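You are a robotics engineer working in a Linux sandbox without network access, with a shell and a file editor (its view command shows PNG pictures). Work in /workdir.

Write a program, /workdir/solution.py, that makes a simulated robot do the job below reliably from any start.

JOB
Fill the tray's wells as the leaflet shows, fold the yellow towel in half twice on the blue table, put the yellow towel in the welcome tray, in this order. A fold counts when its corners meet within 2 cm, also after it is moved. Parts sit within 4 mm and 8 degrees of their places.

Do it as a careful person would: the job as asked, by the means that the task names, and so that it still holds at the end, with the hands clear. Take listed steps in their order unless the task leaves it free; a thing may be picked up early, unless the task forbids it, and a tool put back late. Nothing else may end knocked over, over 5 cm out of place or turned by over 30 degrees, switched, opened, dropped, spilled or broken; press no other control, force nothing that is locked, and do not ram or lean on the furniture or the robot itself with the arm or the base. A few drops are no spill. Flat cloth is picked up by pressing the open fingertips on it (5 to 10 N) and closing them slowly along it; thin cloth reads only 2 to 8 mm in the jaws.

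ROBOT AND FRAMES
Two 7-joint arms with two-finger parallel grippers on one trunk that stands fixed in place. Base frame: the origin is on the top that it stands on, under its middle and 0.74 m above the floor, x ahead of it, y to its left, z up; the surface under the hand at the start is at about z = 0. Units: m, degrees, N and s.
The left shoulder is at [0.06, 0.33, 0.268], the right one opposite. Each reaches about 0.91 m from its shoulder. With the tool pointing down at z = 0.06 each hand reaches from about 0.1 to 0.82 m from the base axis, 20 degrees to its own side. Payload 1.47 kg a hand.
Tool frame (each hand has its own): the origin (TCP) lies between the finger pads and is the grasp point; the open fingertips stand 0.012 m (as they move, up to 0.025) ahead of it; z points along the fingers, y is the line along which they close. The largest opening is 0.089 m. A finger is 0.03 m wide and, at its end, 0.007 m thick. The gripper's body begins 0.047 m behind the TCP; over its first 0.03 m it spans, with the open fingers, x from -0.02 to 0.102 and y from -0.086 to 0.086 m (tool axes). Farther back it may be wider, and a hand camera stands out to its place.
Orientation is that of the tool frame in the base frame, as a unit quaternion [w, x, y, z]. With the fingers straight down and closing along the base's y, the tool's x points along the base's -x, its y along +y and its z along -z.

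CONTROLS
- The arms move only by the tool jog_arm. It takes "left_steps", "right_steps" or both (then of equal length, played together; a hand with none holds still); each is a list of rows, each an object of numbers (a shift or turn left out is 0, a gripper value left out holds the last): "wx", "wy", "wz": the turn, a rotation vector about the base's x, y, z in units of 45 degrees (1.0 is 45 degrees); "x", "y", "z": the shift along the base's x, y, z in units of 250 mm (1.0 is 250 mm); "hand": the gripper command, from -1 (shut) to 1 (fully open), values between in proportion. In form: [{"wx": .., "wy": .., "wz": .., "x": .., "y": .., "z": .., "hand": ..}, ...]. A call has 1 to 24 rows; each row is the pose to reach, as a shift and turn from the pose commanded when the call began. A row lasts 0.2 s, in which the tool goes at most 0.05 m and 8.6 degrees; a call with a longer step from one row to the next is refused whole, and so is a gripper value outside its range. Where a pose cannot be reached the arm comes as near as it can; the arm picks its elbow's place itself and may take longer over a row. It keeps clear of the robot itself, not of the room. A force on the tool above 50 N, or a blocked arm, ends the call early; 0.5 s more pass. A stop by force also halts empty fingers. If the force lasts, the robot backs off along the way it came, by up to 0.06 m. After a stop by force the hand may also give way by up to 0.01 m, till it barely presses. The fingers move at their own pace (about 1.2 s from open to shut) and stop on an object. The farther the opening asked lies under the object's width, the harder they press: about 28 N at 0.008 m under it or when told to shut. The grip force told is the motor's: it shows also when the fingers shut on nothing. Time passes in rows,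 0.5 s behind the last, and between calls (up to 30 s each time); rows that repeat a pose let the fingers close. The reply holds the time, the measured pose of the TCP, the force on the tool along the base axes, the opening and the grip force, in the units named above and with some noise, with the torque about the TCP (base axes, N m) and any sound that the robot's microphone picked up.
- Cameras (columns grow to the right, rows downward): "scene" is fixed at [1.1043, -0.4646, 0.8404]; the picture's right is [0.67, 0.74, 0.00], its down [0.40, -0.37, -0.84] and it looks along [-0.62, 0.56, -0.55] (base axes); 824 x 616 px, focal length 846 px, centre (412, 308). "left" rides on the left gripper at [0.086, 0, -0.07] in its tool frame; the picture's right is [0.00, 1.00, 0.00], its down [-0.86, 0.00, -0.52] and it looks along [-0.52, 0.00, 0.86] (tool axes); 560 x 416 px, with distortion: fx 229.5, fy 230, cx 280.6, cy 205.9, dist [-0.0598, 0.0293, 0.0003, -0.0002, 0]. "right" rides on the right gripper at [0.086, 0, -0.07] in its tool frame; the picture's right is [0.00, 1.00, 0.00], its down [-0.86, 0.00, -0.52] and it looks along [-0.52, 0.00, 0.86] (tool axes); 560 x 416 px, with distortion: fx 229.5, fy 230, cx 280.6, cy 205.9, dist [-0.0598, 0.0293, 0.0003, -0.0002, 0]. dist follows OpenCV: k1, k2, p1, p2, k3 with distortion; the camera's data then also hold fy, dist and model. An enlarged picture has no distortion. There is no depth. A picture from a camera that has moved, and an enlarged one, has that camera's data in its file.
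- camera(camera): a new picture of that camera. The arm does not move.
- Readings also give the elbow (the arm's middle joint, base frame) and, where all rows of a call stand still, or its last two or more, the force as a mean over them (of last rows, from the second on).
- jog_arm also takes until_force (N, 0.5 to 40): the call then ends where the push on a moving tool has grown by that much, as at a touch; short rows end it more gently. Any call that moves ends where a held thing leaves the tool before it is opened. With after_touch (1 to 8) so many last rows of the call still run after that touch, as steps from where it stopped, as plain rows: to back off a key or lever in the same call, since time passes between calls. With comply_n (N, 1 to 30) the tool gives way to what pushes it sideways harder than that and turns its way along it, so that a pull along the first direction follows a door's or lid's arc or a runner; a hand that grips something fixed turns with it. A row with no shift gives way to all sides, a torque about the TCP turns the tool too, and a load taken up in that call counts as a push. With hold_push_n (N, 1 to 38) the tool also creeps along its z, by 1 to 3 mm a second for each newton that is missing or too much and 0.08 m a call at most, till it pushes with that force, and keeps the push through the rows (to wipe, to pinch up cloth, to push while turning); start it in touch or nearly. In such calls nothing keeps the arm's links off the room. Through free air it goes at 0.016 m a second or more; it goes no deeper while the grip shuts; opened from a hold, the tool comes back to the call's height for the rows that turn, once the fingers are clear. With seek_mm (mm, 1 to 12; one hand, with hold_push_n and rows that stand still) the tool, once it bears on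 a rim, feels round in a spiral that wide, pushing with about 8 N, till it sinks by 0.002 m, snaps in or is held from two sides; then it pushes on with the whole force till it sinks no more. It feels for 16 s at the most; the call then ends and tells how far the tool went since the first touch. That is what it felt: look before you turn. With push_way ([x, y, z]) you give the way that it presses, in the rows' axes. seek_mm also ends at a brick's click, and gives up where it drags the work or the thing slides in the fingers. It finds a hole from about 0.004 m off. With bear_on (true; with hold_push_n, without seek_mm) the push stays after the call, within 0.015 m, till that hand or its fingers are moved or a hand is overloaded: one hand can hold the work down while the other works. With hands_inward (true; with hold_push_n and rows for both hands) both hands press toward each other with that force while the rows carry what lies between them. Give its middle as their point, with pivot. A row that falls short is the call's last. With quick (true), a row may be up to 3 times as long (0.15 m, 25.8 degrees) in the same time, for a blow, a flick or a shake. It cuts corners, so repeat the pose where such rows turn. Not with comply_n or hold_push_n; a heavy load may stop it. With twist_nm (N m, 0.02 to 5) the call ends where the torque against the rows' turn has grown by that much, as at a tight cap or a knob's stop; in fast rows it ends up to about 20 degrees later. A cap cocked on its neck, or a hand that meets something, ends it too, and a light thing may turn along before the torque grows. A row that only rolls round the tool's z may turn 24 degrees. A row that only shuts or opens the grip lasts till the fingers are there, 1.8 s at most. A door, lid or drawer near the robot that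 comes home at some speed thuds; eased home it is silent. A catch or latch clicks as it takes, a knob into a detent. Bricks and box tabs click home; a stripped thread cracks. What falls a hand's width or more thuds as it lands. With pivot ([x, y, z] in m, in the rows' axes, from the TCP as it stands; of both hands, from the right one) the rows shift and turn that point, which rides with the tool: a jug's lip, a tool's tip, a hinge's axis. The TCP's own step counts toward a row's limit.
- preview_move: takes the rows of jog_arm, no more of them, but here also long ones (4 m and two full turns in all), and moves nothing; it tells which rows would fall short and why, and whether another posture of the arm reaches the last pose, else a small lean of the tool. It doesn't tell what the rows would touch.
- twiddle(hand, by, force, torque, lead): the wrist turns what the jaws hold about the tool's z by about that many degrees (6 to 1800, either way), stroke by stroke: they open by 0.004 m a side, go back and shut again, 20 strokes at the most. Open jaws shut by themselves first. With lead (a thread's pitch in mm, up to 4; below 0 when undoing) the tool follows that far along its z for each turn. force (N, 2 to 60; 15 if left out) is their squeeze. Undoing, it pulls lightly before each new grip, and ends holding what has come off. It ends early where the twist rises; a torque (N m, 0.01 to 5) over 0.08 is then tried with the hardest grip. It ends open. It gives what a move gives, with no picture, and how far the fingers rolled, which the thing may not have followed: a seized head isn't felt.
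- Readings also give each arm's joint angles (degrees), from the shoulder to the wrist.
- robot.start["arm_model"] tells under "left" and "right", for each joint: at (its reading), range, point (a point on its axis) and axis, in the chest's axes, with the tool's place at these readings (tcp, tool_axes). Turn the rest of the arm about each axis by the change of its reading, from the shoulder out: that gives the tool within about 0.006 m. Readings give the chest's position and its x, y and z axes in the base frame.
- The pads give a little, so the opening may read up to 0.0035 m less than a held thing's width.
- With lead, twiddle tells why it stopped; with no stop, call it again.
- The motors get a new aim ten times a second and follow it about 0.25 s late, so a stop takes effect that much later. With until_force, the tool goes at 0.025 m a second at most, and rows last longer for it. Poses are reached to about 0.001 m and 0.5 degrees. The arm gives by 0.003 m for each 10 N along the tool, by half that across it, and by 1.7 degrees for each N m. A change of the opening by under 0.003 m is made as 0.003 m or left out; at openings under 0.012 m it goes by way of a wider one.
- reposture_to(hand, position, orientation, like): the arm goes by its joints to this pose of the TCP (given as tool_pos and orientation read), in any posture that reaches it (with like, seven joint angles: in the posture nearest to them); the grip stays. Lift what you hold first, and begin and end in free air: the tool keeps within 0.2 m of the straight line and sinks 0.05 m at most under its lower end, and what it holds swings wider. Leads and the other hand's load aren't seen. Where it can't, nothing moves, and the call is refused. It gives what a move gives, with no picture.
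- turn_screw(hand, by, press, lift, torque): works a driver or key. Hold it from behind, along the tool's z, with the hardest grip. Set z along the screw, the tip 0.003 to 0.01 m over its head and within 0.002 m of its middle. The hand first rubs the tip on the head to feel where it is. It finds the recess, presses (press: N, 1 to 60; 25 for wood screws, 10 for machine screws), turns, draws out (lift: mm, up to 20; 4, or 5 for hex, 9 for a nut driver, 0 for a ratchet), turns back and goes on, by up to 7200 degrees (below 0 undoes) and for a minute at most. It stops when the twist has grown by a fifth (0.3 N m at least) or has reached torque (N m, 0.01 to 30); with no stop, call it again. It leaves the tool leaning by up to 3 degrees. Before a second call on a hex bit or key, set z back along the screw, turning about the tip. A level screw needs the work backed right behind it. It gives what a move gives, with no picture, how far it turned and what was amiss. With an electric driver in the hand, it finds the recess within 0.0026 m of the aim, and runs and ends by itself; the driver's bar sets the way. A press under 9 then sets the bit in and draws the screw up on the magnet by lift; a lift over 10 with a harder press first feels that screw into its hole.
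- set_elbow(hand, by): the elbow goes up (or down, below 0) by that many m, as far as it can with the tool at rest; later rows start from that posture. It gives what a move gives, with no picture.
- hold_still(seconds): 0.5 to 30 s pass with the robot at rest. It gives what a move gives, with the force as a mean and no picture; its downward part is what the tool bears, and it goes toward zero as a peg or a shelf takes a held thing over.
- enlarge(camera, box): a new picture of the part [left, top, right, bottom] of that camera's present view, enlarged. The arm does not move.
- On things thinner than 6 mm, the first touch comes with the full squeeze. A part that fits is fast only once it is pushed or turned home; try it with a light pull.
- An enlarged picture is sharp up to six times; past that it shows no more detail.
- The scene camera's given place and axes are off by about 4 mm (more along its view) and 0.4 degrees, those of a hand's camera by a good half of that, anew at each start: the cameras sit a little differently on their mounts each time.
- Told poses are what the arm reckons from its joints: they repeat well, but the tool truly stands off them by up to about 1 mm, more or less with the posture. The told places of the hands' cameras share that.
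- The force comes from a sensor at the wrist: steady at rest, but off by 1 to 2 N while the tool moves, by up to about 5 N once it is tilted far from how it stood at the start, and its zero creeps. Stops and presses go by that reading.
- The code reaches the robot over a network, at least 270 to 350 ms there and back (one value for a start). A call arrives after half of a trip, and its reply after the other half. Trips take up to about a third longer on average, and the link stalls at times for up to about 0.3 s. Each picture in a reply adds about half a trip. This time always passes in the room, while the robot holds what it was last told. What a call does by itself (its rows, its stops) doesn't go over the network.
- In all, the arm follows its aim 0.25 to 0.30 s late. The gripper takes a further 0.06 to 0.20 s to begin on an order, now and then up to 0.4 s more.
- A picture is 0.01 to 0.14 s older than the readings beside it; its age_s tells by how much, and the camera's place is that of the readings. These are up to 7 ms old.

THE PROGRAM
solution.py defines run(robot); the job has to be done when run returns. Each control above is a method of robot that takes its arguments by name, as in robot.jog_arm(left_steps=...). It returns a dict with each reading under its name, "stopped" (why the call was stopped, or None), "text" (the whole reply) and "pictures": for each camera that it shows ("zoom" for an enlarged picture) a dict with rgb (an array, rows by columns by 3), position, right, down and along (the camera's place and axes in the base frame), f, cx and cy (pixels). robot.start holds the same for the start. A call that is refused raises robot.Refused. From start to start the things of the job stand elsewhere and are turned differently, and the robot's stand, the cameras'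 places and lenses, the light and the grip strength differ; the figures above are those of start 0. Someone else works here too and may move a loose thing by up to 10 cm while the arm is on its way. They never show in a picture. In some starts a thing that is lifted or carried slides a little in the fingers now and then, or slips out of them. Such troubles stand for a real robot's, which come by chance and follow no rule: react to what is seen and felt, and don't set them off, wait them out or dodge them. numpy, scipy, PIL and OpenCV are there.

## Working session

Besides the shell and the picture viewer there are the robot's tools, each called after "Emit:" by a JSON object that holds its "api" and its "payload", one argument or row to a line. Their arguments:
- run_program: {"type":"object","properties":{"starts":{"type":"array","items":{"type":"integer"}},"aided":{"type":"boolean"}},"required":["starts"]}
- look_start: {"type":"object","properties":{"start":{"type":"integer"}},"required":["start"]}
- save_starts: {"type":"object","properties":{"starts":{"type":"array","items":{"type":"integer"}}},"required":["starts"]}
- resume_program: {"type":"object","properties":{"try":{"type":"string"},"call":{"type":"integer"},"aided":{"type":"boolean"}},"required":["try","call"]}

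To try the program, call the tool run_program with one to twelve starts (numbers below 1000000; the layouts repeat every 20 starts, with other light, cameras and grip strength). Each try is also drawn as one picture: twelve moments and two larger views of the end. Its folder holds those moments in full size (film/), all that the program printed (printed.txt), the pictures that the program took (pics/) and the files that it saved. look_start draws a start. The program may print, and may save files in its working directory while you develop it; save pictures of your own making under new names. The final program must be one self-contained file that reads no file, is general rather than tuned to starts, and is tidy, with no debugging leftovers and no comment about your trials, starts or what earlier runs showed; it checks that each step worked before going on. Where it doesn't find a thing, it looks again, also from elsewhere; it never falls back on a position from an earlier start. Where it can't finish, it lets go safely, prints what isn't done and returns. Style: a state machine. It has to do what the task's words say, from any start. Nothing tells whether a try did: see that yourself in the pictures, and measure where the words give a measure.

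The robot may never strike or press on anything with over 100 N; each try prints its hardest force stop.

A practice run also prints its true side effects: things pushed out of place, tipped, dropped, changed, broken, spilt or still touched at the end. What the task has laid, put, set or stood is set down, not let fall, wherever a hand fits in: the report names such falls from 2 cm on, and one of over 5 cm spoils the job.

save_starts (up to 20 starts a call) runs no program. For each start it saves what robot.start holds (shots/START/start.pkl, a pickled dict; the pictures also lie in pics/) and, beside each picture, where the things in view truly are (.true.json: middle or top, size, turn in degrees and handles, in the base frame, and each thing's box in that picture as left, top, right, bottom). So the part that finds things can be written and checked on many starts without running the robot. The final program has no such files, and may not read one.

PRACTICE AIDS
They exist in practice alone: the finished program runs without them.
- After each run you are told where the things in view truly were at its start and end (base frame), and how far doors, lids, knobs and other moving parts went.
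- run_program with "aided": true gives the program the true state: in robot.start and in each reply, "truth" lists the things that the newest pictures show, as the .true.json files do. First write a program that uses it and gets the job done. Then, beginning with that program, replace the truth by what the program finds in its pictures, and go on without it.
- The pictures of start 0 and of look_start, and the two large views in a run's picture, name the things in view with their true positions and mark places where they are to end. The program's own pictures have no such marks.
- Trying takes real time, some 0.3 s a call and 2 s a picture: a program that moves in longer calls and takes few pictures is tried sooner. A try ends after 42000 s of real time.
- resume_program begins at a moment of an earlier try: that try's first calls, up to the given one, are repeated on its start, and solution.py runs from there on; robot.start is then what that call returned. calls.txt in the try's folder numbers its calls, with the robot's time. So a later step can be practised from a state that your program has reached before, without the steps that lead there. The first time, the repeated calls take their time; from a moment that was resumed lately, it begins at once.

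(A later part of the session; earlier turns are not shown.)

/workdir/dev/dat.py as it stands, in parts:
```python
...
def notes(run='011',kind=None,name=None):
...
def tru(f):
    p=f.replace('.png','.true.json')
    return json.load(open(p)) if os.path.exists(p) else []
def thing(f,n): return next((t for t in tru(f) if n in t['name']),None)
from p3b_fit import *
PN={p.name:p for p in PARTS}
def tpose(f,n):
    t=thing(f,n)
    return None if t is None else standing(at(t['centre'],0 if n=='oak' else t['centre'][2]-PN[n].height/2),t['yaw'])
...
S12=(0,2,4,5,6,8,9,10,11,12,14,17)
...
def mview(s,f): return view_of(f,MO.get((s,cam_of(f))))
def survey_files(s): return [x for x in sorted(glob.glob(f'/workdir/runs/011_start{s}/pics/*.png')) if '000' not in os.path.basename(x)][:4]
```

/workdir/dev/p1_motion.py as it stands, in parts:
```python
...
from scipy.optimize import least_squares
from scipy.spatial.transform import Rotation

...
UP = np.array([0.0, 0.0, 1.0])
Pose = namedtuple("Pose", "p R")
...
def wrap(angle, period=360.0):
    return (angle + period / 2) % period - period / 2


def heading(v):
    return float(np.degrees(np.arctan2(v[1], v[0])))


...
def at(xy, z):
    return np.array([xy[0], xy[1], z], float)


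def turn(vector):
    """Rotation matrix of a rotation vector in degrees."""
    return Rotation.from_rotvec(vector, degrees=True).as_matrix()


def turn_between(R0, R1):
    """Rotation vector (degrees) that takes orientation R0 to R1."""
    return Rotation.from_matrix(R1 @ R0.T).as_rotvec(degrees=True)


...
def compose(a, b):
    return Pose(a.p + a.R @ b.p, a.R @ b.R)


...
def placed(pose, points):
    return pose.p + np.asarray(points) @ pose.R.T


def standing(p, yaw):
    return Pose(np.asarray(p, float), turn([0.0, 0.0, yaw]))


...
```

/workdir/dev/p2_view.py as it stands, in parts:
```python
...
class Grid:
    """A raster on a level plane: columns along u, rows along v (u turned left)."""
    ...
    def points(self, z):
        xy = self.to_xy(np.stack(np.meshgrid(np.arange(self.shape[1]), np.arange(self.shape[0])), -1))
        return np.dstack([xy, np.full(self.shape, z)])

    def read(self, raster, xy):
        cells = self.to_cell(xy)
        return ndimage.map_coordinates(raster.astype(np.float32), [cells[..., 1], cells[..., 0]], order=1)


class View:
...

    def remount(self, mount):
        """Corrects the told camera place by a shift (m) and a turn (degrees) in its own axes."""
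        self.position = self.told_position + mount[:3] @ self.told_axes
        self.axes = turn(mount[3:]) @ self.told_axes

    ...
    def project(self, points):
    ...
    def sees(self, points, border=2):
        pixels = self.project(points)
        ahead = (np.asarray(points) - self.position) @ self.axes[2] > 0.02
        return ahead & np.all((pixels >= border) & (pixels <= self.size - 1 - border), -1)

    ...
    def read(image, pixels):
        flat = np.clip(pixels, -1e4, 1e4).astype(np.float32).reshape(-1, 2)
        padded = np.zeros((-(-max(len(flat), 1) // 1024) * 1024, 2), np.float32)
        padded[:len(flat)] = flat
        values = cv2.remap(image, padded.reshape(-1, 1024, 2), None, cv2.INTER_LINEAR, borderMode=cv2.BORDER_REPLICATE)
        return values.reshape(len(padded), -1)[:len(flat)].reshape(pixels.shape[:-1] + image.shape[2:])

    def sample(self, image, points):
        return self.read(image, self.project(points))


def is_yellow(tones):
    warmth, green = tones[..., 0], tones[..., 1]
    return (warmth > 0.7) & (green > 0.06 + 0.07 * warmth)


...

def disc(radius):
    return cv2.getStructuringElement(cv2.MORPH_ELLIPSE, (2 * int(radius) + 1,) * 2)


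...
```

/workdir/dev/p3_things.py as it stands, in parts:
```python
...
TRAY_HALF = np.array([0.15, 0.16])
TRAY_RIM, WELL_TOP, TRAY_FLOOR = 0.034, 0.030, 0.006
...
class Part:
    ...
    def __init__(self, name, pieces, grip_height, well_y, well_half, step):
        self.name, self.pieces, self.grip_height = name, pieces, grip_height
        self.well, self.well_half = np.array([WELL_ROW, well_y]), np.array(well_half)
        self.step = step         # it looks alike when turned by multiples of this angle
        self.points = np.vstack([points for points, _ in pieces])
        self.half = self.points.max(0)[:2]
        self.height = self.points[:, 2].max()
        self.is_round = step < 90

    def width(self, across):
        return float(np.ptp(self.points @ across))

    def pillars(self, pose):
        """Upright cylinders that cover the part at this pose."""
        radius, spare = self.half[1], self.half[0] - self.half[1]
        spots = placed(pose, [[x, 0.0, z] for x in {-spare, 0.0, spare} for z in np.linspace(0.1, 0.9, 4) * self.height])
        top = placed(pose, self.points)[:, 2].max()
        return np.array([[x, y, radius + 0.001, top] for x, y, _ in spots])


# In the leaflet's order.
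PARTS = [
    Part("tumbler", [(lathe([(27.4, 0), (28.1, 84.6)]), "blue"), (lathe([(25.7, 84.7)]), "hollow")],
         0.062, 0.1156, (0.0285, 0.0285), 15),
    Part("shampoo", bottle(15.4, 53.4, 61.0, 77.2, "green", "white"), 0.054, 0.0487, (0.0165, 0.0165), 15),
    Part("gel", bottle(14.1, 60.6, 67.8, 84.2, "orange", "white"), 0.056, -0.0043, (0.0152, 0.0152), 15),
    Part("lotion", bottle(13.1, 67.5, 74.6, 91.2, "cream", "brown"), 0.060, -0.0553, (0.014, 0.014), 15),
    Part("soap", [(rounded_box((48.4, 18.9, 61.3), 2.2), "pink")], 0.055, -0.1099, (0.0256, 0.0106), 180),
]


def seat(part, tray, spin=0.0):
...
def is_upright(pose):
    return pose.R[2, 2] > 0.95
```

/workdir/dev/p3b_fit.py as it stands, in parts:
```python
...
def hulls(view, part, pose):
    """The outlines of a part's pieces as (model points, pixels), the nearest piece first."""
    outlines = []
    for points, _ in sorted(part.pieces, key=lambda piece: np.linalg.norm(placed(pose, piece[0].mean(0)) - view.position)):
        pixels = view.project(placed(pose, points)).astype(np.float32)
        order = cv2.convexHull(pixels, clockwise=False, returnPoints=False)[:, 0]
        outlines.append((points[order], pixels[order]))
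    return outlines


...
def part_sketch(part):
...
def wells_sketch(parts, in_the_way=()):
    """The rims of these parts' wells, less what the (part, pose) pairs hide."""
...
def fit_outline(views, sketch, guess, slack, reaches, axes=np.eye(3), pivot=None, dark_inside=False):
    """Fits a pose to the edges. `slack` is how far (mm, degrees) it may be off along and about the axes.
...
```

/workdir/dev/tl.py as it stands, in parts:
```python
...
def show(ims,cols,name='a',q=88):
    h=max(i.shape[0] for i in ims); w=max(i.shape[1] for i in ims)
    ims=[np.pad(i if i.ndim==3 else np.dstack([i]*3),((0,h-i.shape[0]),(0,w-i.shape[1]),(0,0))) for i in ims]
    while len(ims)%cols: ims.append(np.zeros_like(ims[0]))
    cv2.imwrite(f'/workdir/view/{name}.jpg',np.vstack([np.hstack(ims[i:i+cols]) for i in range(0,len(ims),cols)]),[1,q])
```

View /workdir/view/a.jpg

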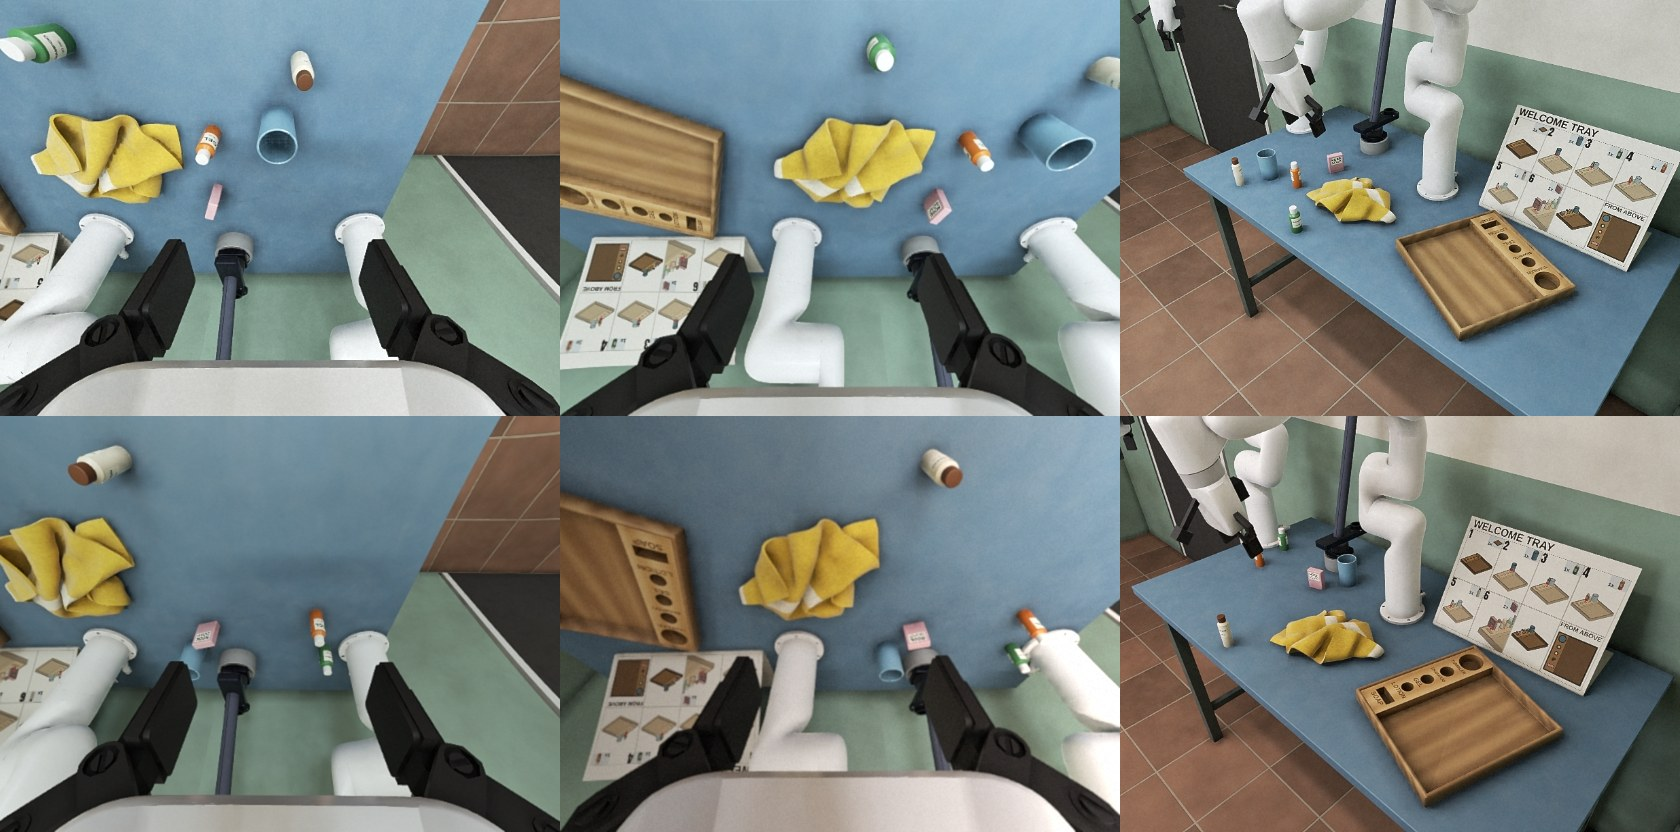

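```bash
cd /workdir/dev; cat > t16.py <<'E'
from dat import *
ims=[]
fs=[(s,survey_files(s)[k]) for s,k in ((0,1),(2,2),(5,1),(8,2),(9,1),(11,2),(12,1))]
fs+=[(8,[x for x in notes(kind='hover',name='gel') if x[0]==8][0][3]),(2,[x for x in sorted(glob.glob('/workdir/runs/011_start2/pics/*left.png'))][4])]
for s,f in fs:
    v=mview(s,f); t=cv2.GaussianBlur(v.tones,(0,0),1.0); e=(t[...,1]-0.35*t[...,0])
    im=cv2.applyColorMap(np.clip(128+e/0.1*128,0,255).astype(np.uint8),cv2.COLORMAP_JET); im[t[...,0]>0.12]=0
    ims.append(im[:300])
show(ims,3)
E
python3 t16.py
```

```text
(no output)
```

View /workdir/view/a.jpg

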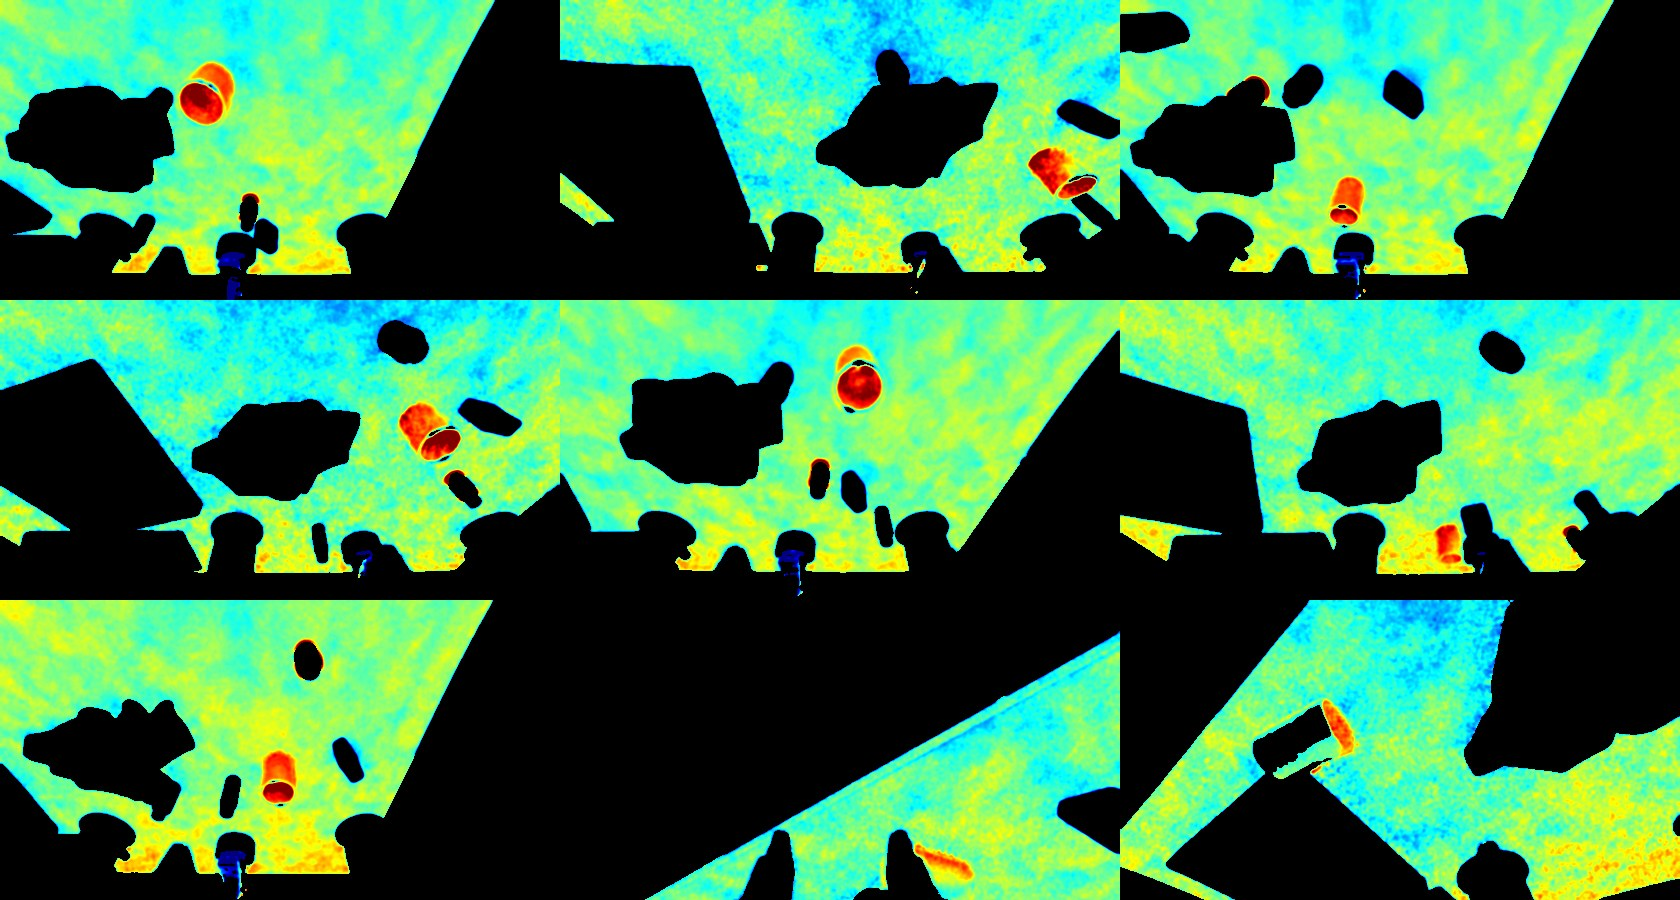

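```bash
cd /workdir/dev; cat > t17.py <<'E'
from dat import *
ims=[]; L=[]
for s,n in ((2,'tumbler'),(8,'tumbler'),(9,'gel'),(5,'soap'),(12,'soap'),(10,'tumbler'),(10,'shampoo')):
    k=0
    for f in sorted(glob.glob(f'/workdir/runs/011_start{s}/pics/*.png'))[4:]:
        t=thing(f,n)
        if t and t['tilt']>30 and 'zoom' not in f:
            v=mview(s,f); c=v.project(np.array(t['centre'])); d=np.linalg.norm(v.position-t['centre']); h=int(0.08*v.focal[0]/d)
            if not v.sees(np.array(t['centre']),h//2): continue
            L.append((s,n,f)); k+=1
            if k>4: continue
            im=cv2.getRectSubPix(cv2.imread(f),(2*h,2*h),tuple(c.tolist())); im=cv2.resize(im,(200,200),interpolation=cv2.INTER_CUBIC); cv2.putText(im,f'{s} {os.path.basename(f)[:9]}',(2,12),0,.4,(0,0,255)); ims.append(im)
pickle.dump(L,open('lying.pkl','wb')); show(ims,8); print(len(L))
E
python3 t17.py
```

```text
84
```

View /workdir/view/a.jpg

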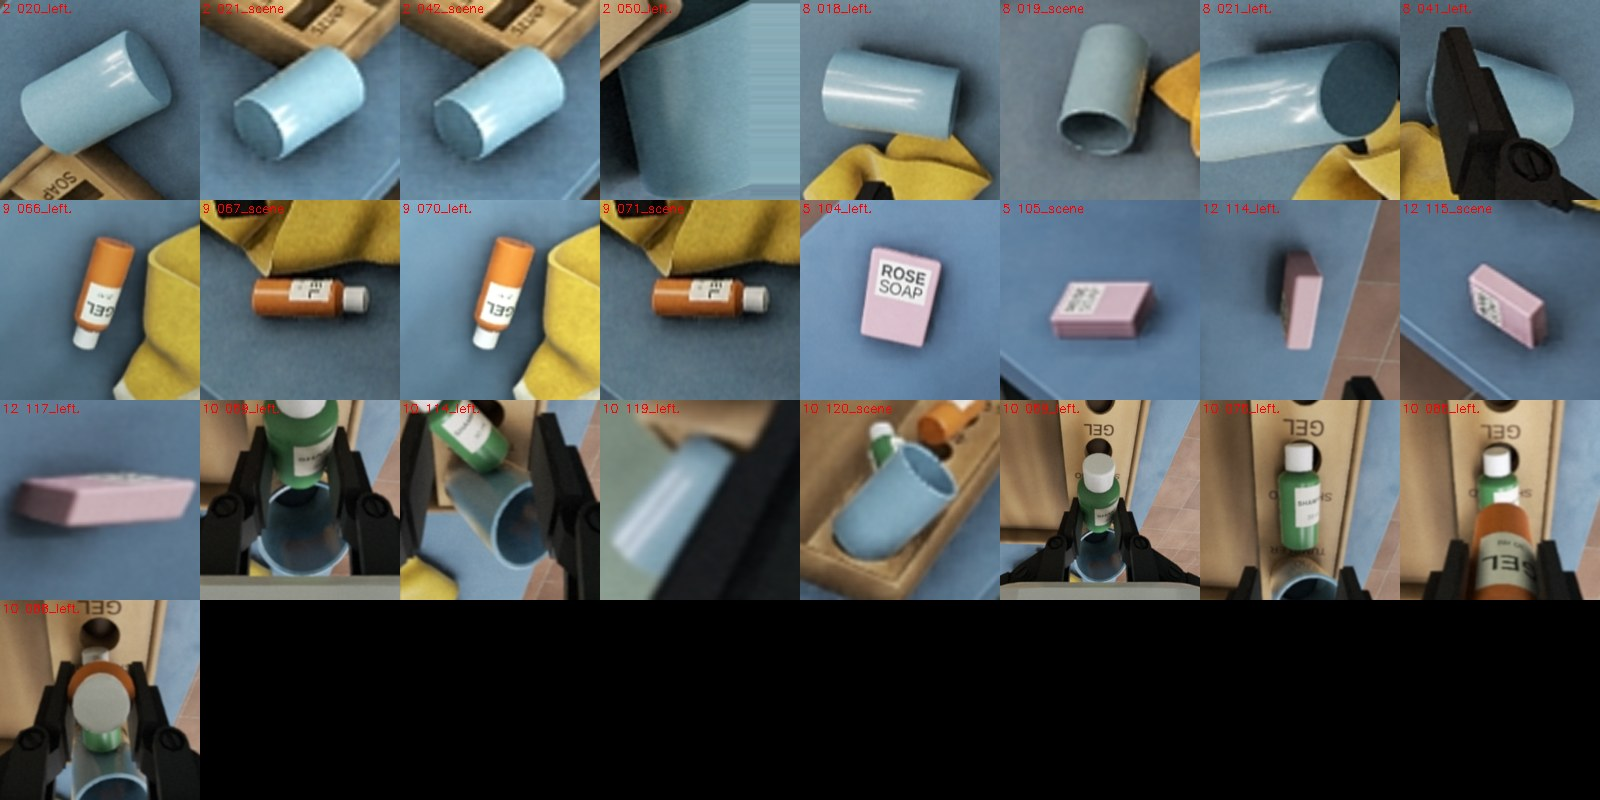

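```bash
cd /workdir/dev; python3 - <<'E'
s=open('p2_view.py').read()
i=s.index("def is_yellow"); j=s.index("def disc(")
s=s[:i]+'''def ramp(values, zero, one):
    return np.clip((values - zero) / (one - zero), 0.0, 1.0)


def band(values, low, high, soft):
    return ramp(values, low - soft, low) * ramp(values, high + soft, high)


# How well a pixel's warmth w, greenness g and lightness l fit each colour, from 0 to 1.
COLOURS = {
    "blue": lambda w, g, l: ramp(w, 0.3, 0.2) * band(g - 0.3 * np.minimum(w, 0) + 0.05 * np.maximum(l, 0), 0.052, 0.2, 0.025),
    "hollow": lambda w, g, l: COLOURS["blue"](w, g, l) * ramp(l, 0.2, -0.1),
    "green": lambda w, g, l: ramp(g, 0.18, 0.27) * ramp(w, 0.75, 0.6),
    "orange": lambda w, g, l: ramp(w, 1.15, 1.35) * ramp(g, 0.18, 0.11),
    "pink": lambda w, g, l: ramp(g, -0.075, -0.115) * band(w, 0.38, 0.68, 0.12),
    "brown": lambda w, g, l: ramp(g, 0.0, -0.04) * band(w, 0.85, 1.3, 0.2) * ramp(l, 0.2, 0.0),
    "label": lambda w, g, l: band(g, -0.07, 0.03, 0.04) * band(w, 0.33, 0.6, 0.12),
    "white": lambda w, g, l: COLOURS["label"](w, g, l) * ramp(l, -0.5, 0.0),
    "oak": lambda w, g, l: band(w, 0.75, 1.6, 0.15) * band(g, -0.01, 0.11, 0.04),
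    "yellow": lambda w, g, l: ramp(w, 0.6, 0.8) * ramp(g - 0.07 * w, 0.04, 0.08),
    "black": lambda w, g, l: ramp(l, -0.8, -1.0) * band(w, 0.1, 0.7, 0.1),
}


'''+s[j:]
s=s.replace('''    def remount(self''','''        self.likeness = {}

    def colour(self, *names):
        """For each pixel, how well it fits any of these colours."""
        if names not in self.likeness:
            self.likeness[names] = np.max([COLOURS[name](*np.moveaxis(self.tones, 2, 0)) for name in names], 0)
        return self.likeness[names]

    def remount(self''').replace("astype(np.float32)\n\n        self.likeness","astype(np.float32)\n        self.likeness")
open('p2_view.py','w').write(s)
s=open('p3_things.py').read()
s=s.replace('"cream", "brown"','"white", "brown"')
s=s.replace('''        self.is_round = step < 90
''','''        self.is_round = step < 90
        self.middle = self.height / 2 * UP
        self.skin, self.normals, self.paints = self.sample_skin()

    def sample_skin(self):
        """Points all over the surface, their normals and the colours that each may have."""
        ways = Rotation.random(90, random_state=1).apply(UP) * [*self.half, self.height / 2]
        faces = ConvexHull(self.points).equations
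        along = ways @ faces[:, :3].T
        reach = np.where(along > 1e-9, -(faces[:, 3] + faces[:, :3] @ self.middle) / np.maximum(along, 1e-9), np.inf)
        skin, normals = self.middle + 0.9 * reach.min(1)[:, None] * ways, faces[reach.argmin(1), :3]
        (body, colour), (_, top_colour) = self.pieces[0], self.pieces[-1]
        paints = []
        for point, normal in zip(skin, normals):
            level = point[2] / body[:, 2].max()
            if level > 1 or normal[2] > 0.9:
                paints.append((top_colour,))
                point[:2] *= 0.75 if level > 1 else 1.0
            elif len(self.pieces) == 1 and abs(normal[1]) > 0.9 and level > 0.42 and abs(point[0]) < 0.018:
                paints.append(("label",))
            else:
                paints.append((colour, "label") if top_colour in ("white", "brown") and level > 0.35 else (colour,))
        return skin, normals, paints
''')
open('p3_things.py','w').write(s)
s=open('p1_motion.py').read()
s=s.replace("from scipy.spatial.transform","from scipy.spatial import ConvexHull\nfrom scipy.spatial.transform")
open('p1_motion.py','w').write(s)
E
cat > p3c_find.py <<'E'
from p3b_fit import *
#<
# ----------------------------------------------------------------------------
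# Finding the parts and the tray
# ----------------------------------------------------------------------------

def colour_scores(part, views, middles, turns):
    """How well the pictures show the part at each of many poses; 1 is best."""
    skin = middles[:, None] + (part.skin - part.middle) @ turns.transpose(0, 2, 1)
    normals = part.normals @ turns.transpose(0, 2, 1)
    own = part.pieces[0][1]
    total, seen = np.zeros(len(middles)), np.full(len(middles), 0.15)
    for view in views:
        toward = view.position - middles
        facing = (normals @ (toward / np.linalg.norm(toward, axis=1, keepdims=True))[..., None])[..., 0]
        pixels = view.project(skin)
        visible = view.sees(skin) * (1 - view.read(view.colour("black"), pixels))
        weights = np.maximum(facing, 0.0)
        weights /= weights.sum(1, keepdims=True)
        fits = np.zeros(facing.shape)
        for paint in set(part.paints):
            these = [p == paint for p in part.paints]
            fits[:, these] = view.read(view.colour(*paint), pixels[:, these])
        rim = np.abs(facing) < 0.4
        halo = (view.sample(view.colour(own), skin + 0.011 * normals) * rim).sum(1) / np.maximum(rim.sum(1), 1)
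        share = (weights * visible).sum(1)
        total += (weights * visible * fits).sum(1) - 0.8 * halo * share
        seen += share
    return total / seen


def climb(score, middle, R, slack, rounds=5, count=160):
    """Improves a pose by trying random changes that get smaller; slack is in mm and degrees."""
    random, best = np.random.default_rng(0), -np.inf
    for k in range(rounds):
        changes = random.normal(size=(count, 6)) * slack * 0.65 ** k
        changes[0] = 0.0
        middles, turns = middle + changes[:, :3] / 1000, turn(changes[:, 3:]) @ R
        scores = score(middles, turns)
        middle, R, best = middles[scores.argmax()], turns[scores.argmax()], scores.max()
    return best, middle, R


def rests(part, fallen):
    """The ways in which a part can rest on a level top, as (orientation, height of its middle)."""
    ways = [([0, 0, 0], part.height / 2, 360 if part.is_round else 15, 180)]
    if fallen:
        ways += [([0, 90, 0], part.half[0], 20, 360), ([0, 180, 0], part.height / 2, 360 if part.is_round else 15, 180)]
        ways += [] if part.is_round else [([90, 0, 0], part.half[1], 20, 360)]
    return [(turn([0, 0, yaw]) @ turn(tip), height) for tip, height, step, span in ways for yaw in range(0, span, step)]


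def refine_part(part, views, pose, free=False, reaches=(5, 3, 2, 1.5)):
    slack = [6, 6, 4, 6, 6, 6] if free else [6, 6, 0.3, 0.1, 0.1, 0.1 if part.is_round and is_upright(pose) else 8]
    return fit_outline(views, part_sketch(part), pose, slack, reaches, pivot=placed(pose, part.middle))


def part_merit(part, views, pose):
    """How surely the part is at this pose, by colours and edges; above 0.3 it is there."""
    colours = colour_scores(part, views, placed(pose, [part.middle]), pose.R[None])[0]
    edges = fit_outline(views, part_sketch(part), pose, [0.01] * 6, (2,))[1]
    return max(colours, 0.0) * (0.35 + edges)


def find_part(part, views, spots, fallen=False):
    """The likeliest pose of a part over these spots of the table, and its merit."""
    def score(middles, turns):
        return colour_scores(part, views, middles, turns)

    hints = [cv2.dilate(view.colour(part.pieces[-1][1] if part.name == "lotion" else part.pieces[0][1]), disc(12))
             for view in views]
    trials = []
    for R, height in rests(part, fallen):
        for lift in (0.0, 0.025) if fallen else (0.0,):
            middles = spots + (height + lift) * UP
            hinted = [view.sees(middles) * view.sample(hint, middles) for view, hint in zip(views, hints)]
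            middles = middles[np.max(hinted, 0) > 0.7]
            if len(middles):
                scores = score(middles, np.tile(R, (len(middles), 1, 1)))
                trials += [(scores[k], middles[k], R, lift) for k in np.argsort(-scores)[:12]]
    trials.sort(key=lambda trial: -trial[0])
    tried, found = [], [(None, 0.0)]
    for _, middle, R, lift in trials:
        if len(tried) >= (7 if fallen else 3):
            break
        if any(np.linalg.norm(middle - m) < 0.02 and R[:, 2] @ S[:, 2] > 0.8 and abs(R[2, 1] - S[2, 1]) < 0.5
               for m, S in tried):
            continue
        tried.append((middle, R))
        for free in ([True] if lift else [False, True] if fallen else [False]):
            _, centre, S = climb(score, middle, R, np.array([6, 6, 8, 12, 12, 12] if free else [5, 5, 0, 0, 0, 10]))
            pose, _ = refine_part(part, views, Pose(centre - S @ part.middle, S), free)
            if placed(pose, part.points)[:, 2].min() > -0.006:
                found.append((pose, part_merit(part, views, pose) * (0.85 if free else 1.0)))
    return max(found, key=lambda entry: entry[1])


def level_search(view, image, points, weights, around, shifts, yaws):
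    """The level pose near `around` at which the weighted points see the most in the image."""
    moves = np.array([[x, y, 0.0] for x in shifts[0] for y in shifts[1]])
    best = (-np.inf, around)
    for yaw in yaws:
        pose = Pose(around.p, turn([0.0, 0.0, yaw]) @ around.R)
        spots = placed(pose, points) + moves[:, None]
        scores = (view.sample(image, spots) * view.sees(spots)) @ weights / np.abs(weights).sum()
        scores -= 0.05 * np.linalg.norm(moves, axis=1) + 1e-4 * abs(yaw)
        if scores.max() > best[0]:
            best = (scores.max(), Pose(pose.p + moves[scores.argmax()], pose.R))
    return best


def steps(reach, step):
    return np.arange(-reach, reach + step / 2, step)


def tray_by_outline(view, around, reach, yaws):
    """The tray's pose within a few mm, from where the oak ends."""
    oak = (2 * view.colour("oak") - 1) * (1 - view.colour("black"))
    along = np.linspace(-0.93, 0.93, 12)
    square = np.array([way for t in along for way in ([1, t], [-1, t], [t, 1], [t, -1])])
    weights = np.repeat([1.0, -1.0], len(square))
    pose = around
    for gap, shifts, turns in ((0.014, (steps(reach[0], 0.012), steps(reach[1], 0.012)), yaws),
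                               (0.005, (steps(0.015, 0.003),) * 2, steps(4, 1.0))):
        flat = np.vstack([square * (TRAY_HALF - gap), square * (TRAY_HALF + gap)])
        score, pose = level_search(view, oak, np.hstack([flat, np.full((len(flat), 1), 0.024)]), weights, pose, shifts, turns)
    return score, pose


def tray_by_wells(view, around, empty, in_the_way, reach):
    """The tray's pose from the rims of the empty wells, and the share of them that is seen there."""
    sketch = wells_sketch(empty, in_the_way)
    rim = sketch(view, around)[0][::3]
    if len(rim) < 6:
        return around, 0.0
    centres = np.array([at(part.well, WELL_TOP) for part in empty])
    outward = rim - centres[np.linalg.norm(rim[:, None] - centres, axis=2).argmin(1)]
    outward *= 0.0025 / np.linalg.norm(outward, axis=1, keepdims=True)
    pivot = rim.mean(0)
    shifted = compose(around, standing(pivot, 0.0))
    _, shifted = level_search(view, view.shades.mean(2), np.vstack([rim + outward, rim - outward]) - pivot,
                              np.repeat([1.0, -1.0], len(rim)), shifted, (steps(reach, 0.0015),) * 2, steps(200 * reach, 1.0))
    guess = compose(shifted, standing(-pivot, 0.0))
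    return fit_outline([view], sketch, guess, [3, 3, 0.8, 0.15, 0.15, 1], (2, 1, 1), pivot=shifted.p, dark_inside=True)


def find_tray(view, empty, in_the_way=(), last=None):
    """The tray's pose, or None. Without a last pose its empty wells tell which way it faces."""
    if last is None:
        score, rough = tray_by_outline(view, standing([0.27, 0.62, 0.0], 0.0), (0.15, 0.26), steps(45, 3.0))
        guesses = [compose(rough, standing(np.zeros(3), 90.0 * k)) for k in range(4)]
    else:
        score, rough = tray_by_outline(view, last, (0.12, 0.12), steps(24, 3.0))
        guesses = [rough]
    if not empty:
        return rough if score > 0.3 else None
    pose, support = max((tray_by_wells(view, guess, empty, in_the_way, 0.015) for guess in guesses), key=lambda fit: fit[1])
    return pose if support > 0.55 else None
E
sed -i 's/from p3b_fit import \*/from p3c_find import */' dat.py
cat > t18.py <<'E'
from dat import *
import time
spots=Grid((0.23,0.05),(0.58,1.0),0.008).points(0).reshape(-1,3)
for s in S12:
    fs=survey_files(s); V=[mview(s,f) for f in fs[1:3]]; t0=time.time(); out=''
    T={t['name']:t for f in fs for t in tru(f)}
    for p in PARTS:
        t=next(t for n,t in T.items() if p.name in n); pose,m=find_part(p,V,spots)
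        out+=f" {p.name[:3]} {m:.2f} {np.linalg.norm(pose.p[:2]-t['centre'][:2])*1000:.1f}"+('' if p.is_round else f" {wrap(heading(pose.R[:,0])-t['yaw'],180):.0f}")
    t1=time.time(); tr=find_tray(mview(s,fs[0]),PARTS); tt=tpose(fs[0],'oak')
    print(s,out,'| tray',None if tr is None else ((tr.p-tt.p)*1000).round(1),None if tr is None else turn_between(tt.R,tr.R)[2].round(1),'%.1fs %.1fs'%(t1-t0,time.time()-t1),flush=True)
E
python3 t18.py
```

```text
0  tum 0.91 1.5 sha 1.01 1.5 gel 0.93 0.6 lot 1.12 1.4 soa 1.24 1.9 -1 | tray [ 2.6 -0.6 -0.3] 0.1 1.2s 0.7s
2  tum 0.91 3.3 sha 1.08 1.5 gel 0.78 3.6 lot 0.87 3.0 soa 0.85 1.8 4 | tray [ 1.9 -2.2 -0.1] -0.1 1.0s 0.8s
4  tum 1.02 2.2 sha 0.97 1.2 gel 1.07 1.1 lot 1.07 1.5 soa 1.25 1.5 1 | tray [ 2.3 -0.8 -0.2] -0.4 1.1s 0.8s
5  tum 1.15 2.3 sha 1.01 1.9 gel 1.09 1.5 lot 1.13 2.8 soa 1.00 1.7 0 | tray [ 2.1  0.8 -0.6] -0.4 1.0s 0.7s
6  tum 0.80 1.9 sha 1.05 2.2 gel 0.88 2.0 lot 1.10 1.7 soa 1.01 2.0 -1 | tray [ 1.3 -1.2 -0.8] -0.0 1.4s 0.7s
8  tum 1.07 0.7 sha 1.04 1.2 gel 1.01 0.8 lot 1.05 1.1 soa 1.12 1.5 -1 | tray [ 2.4  1.8 -0.4] -0.2 1.2s 0.8s
9  tum 0.78 1.8 sha 0.98 4.2 gel 0.88 3.9 lot 0.79 4.1 soa 0.75 4.1 -1 | tray [ 5.3  1.  -0.7] -0.8 1.1s 0.8s
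10  tum 0.57 7.9 sha 0.72 5.0 gel 0.84 3.0 lot 0.64 7.0 soa 0.81 4.0 -8 | tray [-0.1  0.9 -0.9] -0.4 1.1s 0.8s
11  tum 0.68 3.0 sha 0.98 2.6 gel 0.94 3.2 lot 1.09 1.3 soa 1.22 3.1 1 | tray [-1.  -1.8 -0.2] -0.0 1.4s 0.7s
12  tum 1.05 1.0 sha 0.94 1.1 gel 0.69 2.0 lot 1.15 1.5 soa 1.04 1.3 -0 | tray [-0.6  1.6 -0.1] 0.1 1.2s 0.8s
14  tum 1.09 1.5 sha 1.09 1.6 gel 0.86 1.5 lot 1.22 1.2 soa 0.98 0.9 -0 | tray [-0.6 -0.9 -0.2] 0.0 1.3s 0.7s
17  tum 0.92 1.0 sha 0.89 1.8 gel 0.60 2.2 lot 1.07 1.3 soa 0.84 0.9 1 | tray [ 1.1  0.8 -0.2] 0.3 1.3s 0.7s
```

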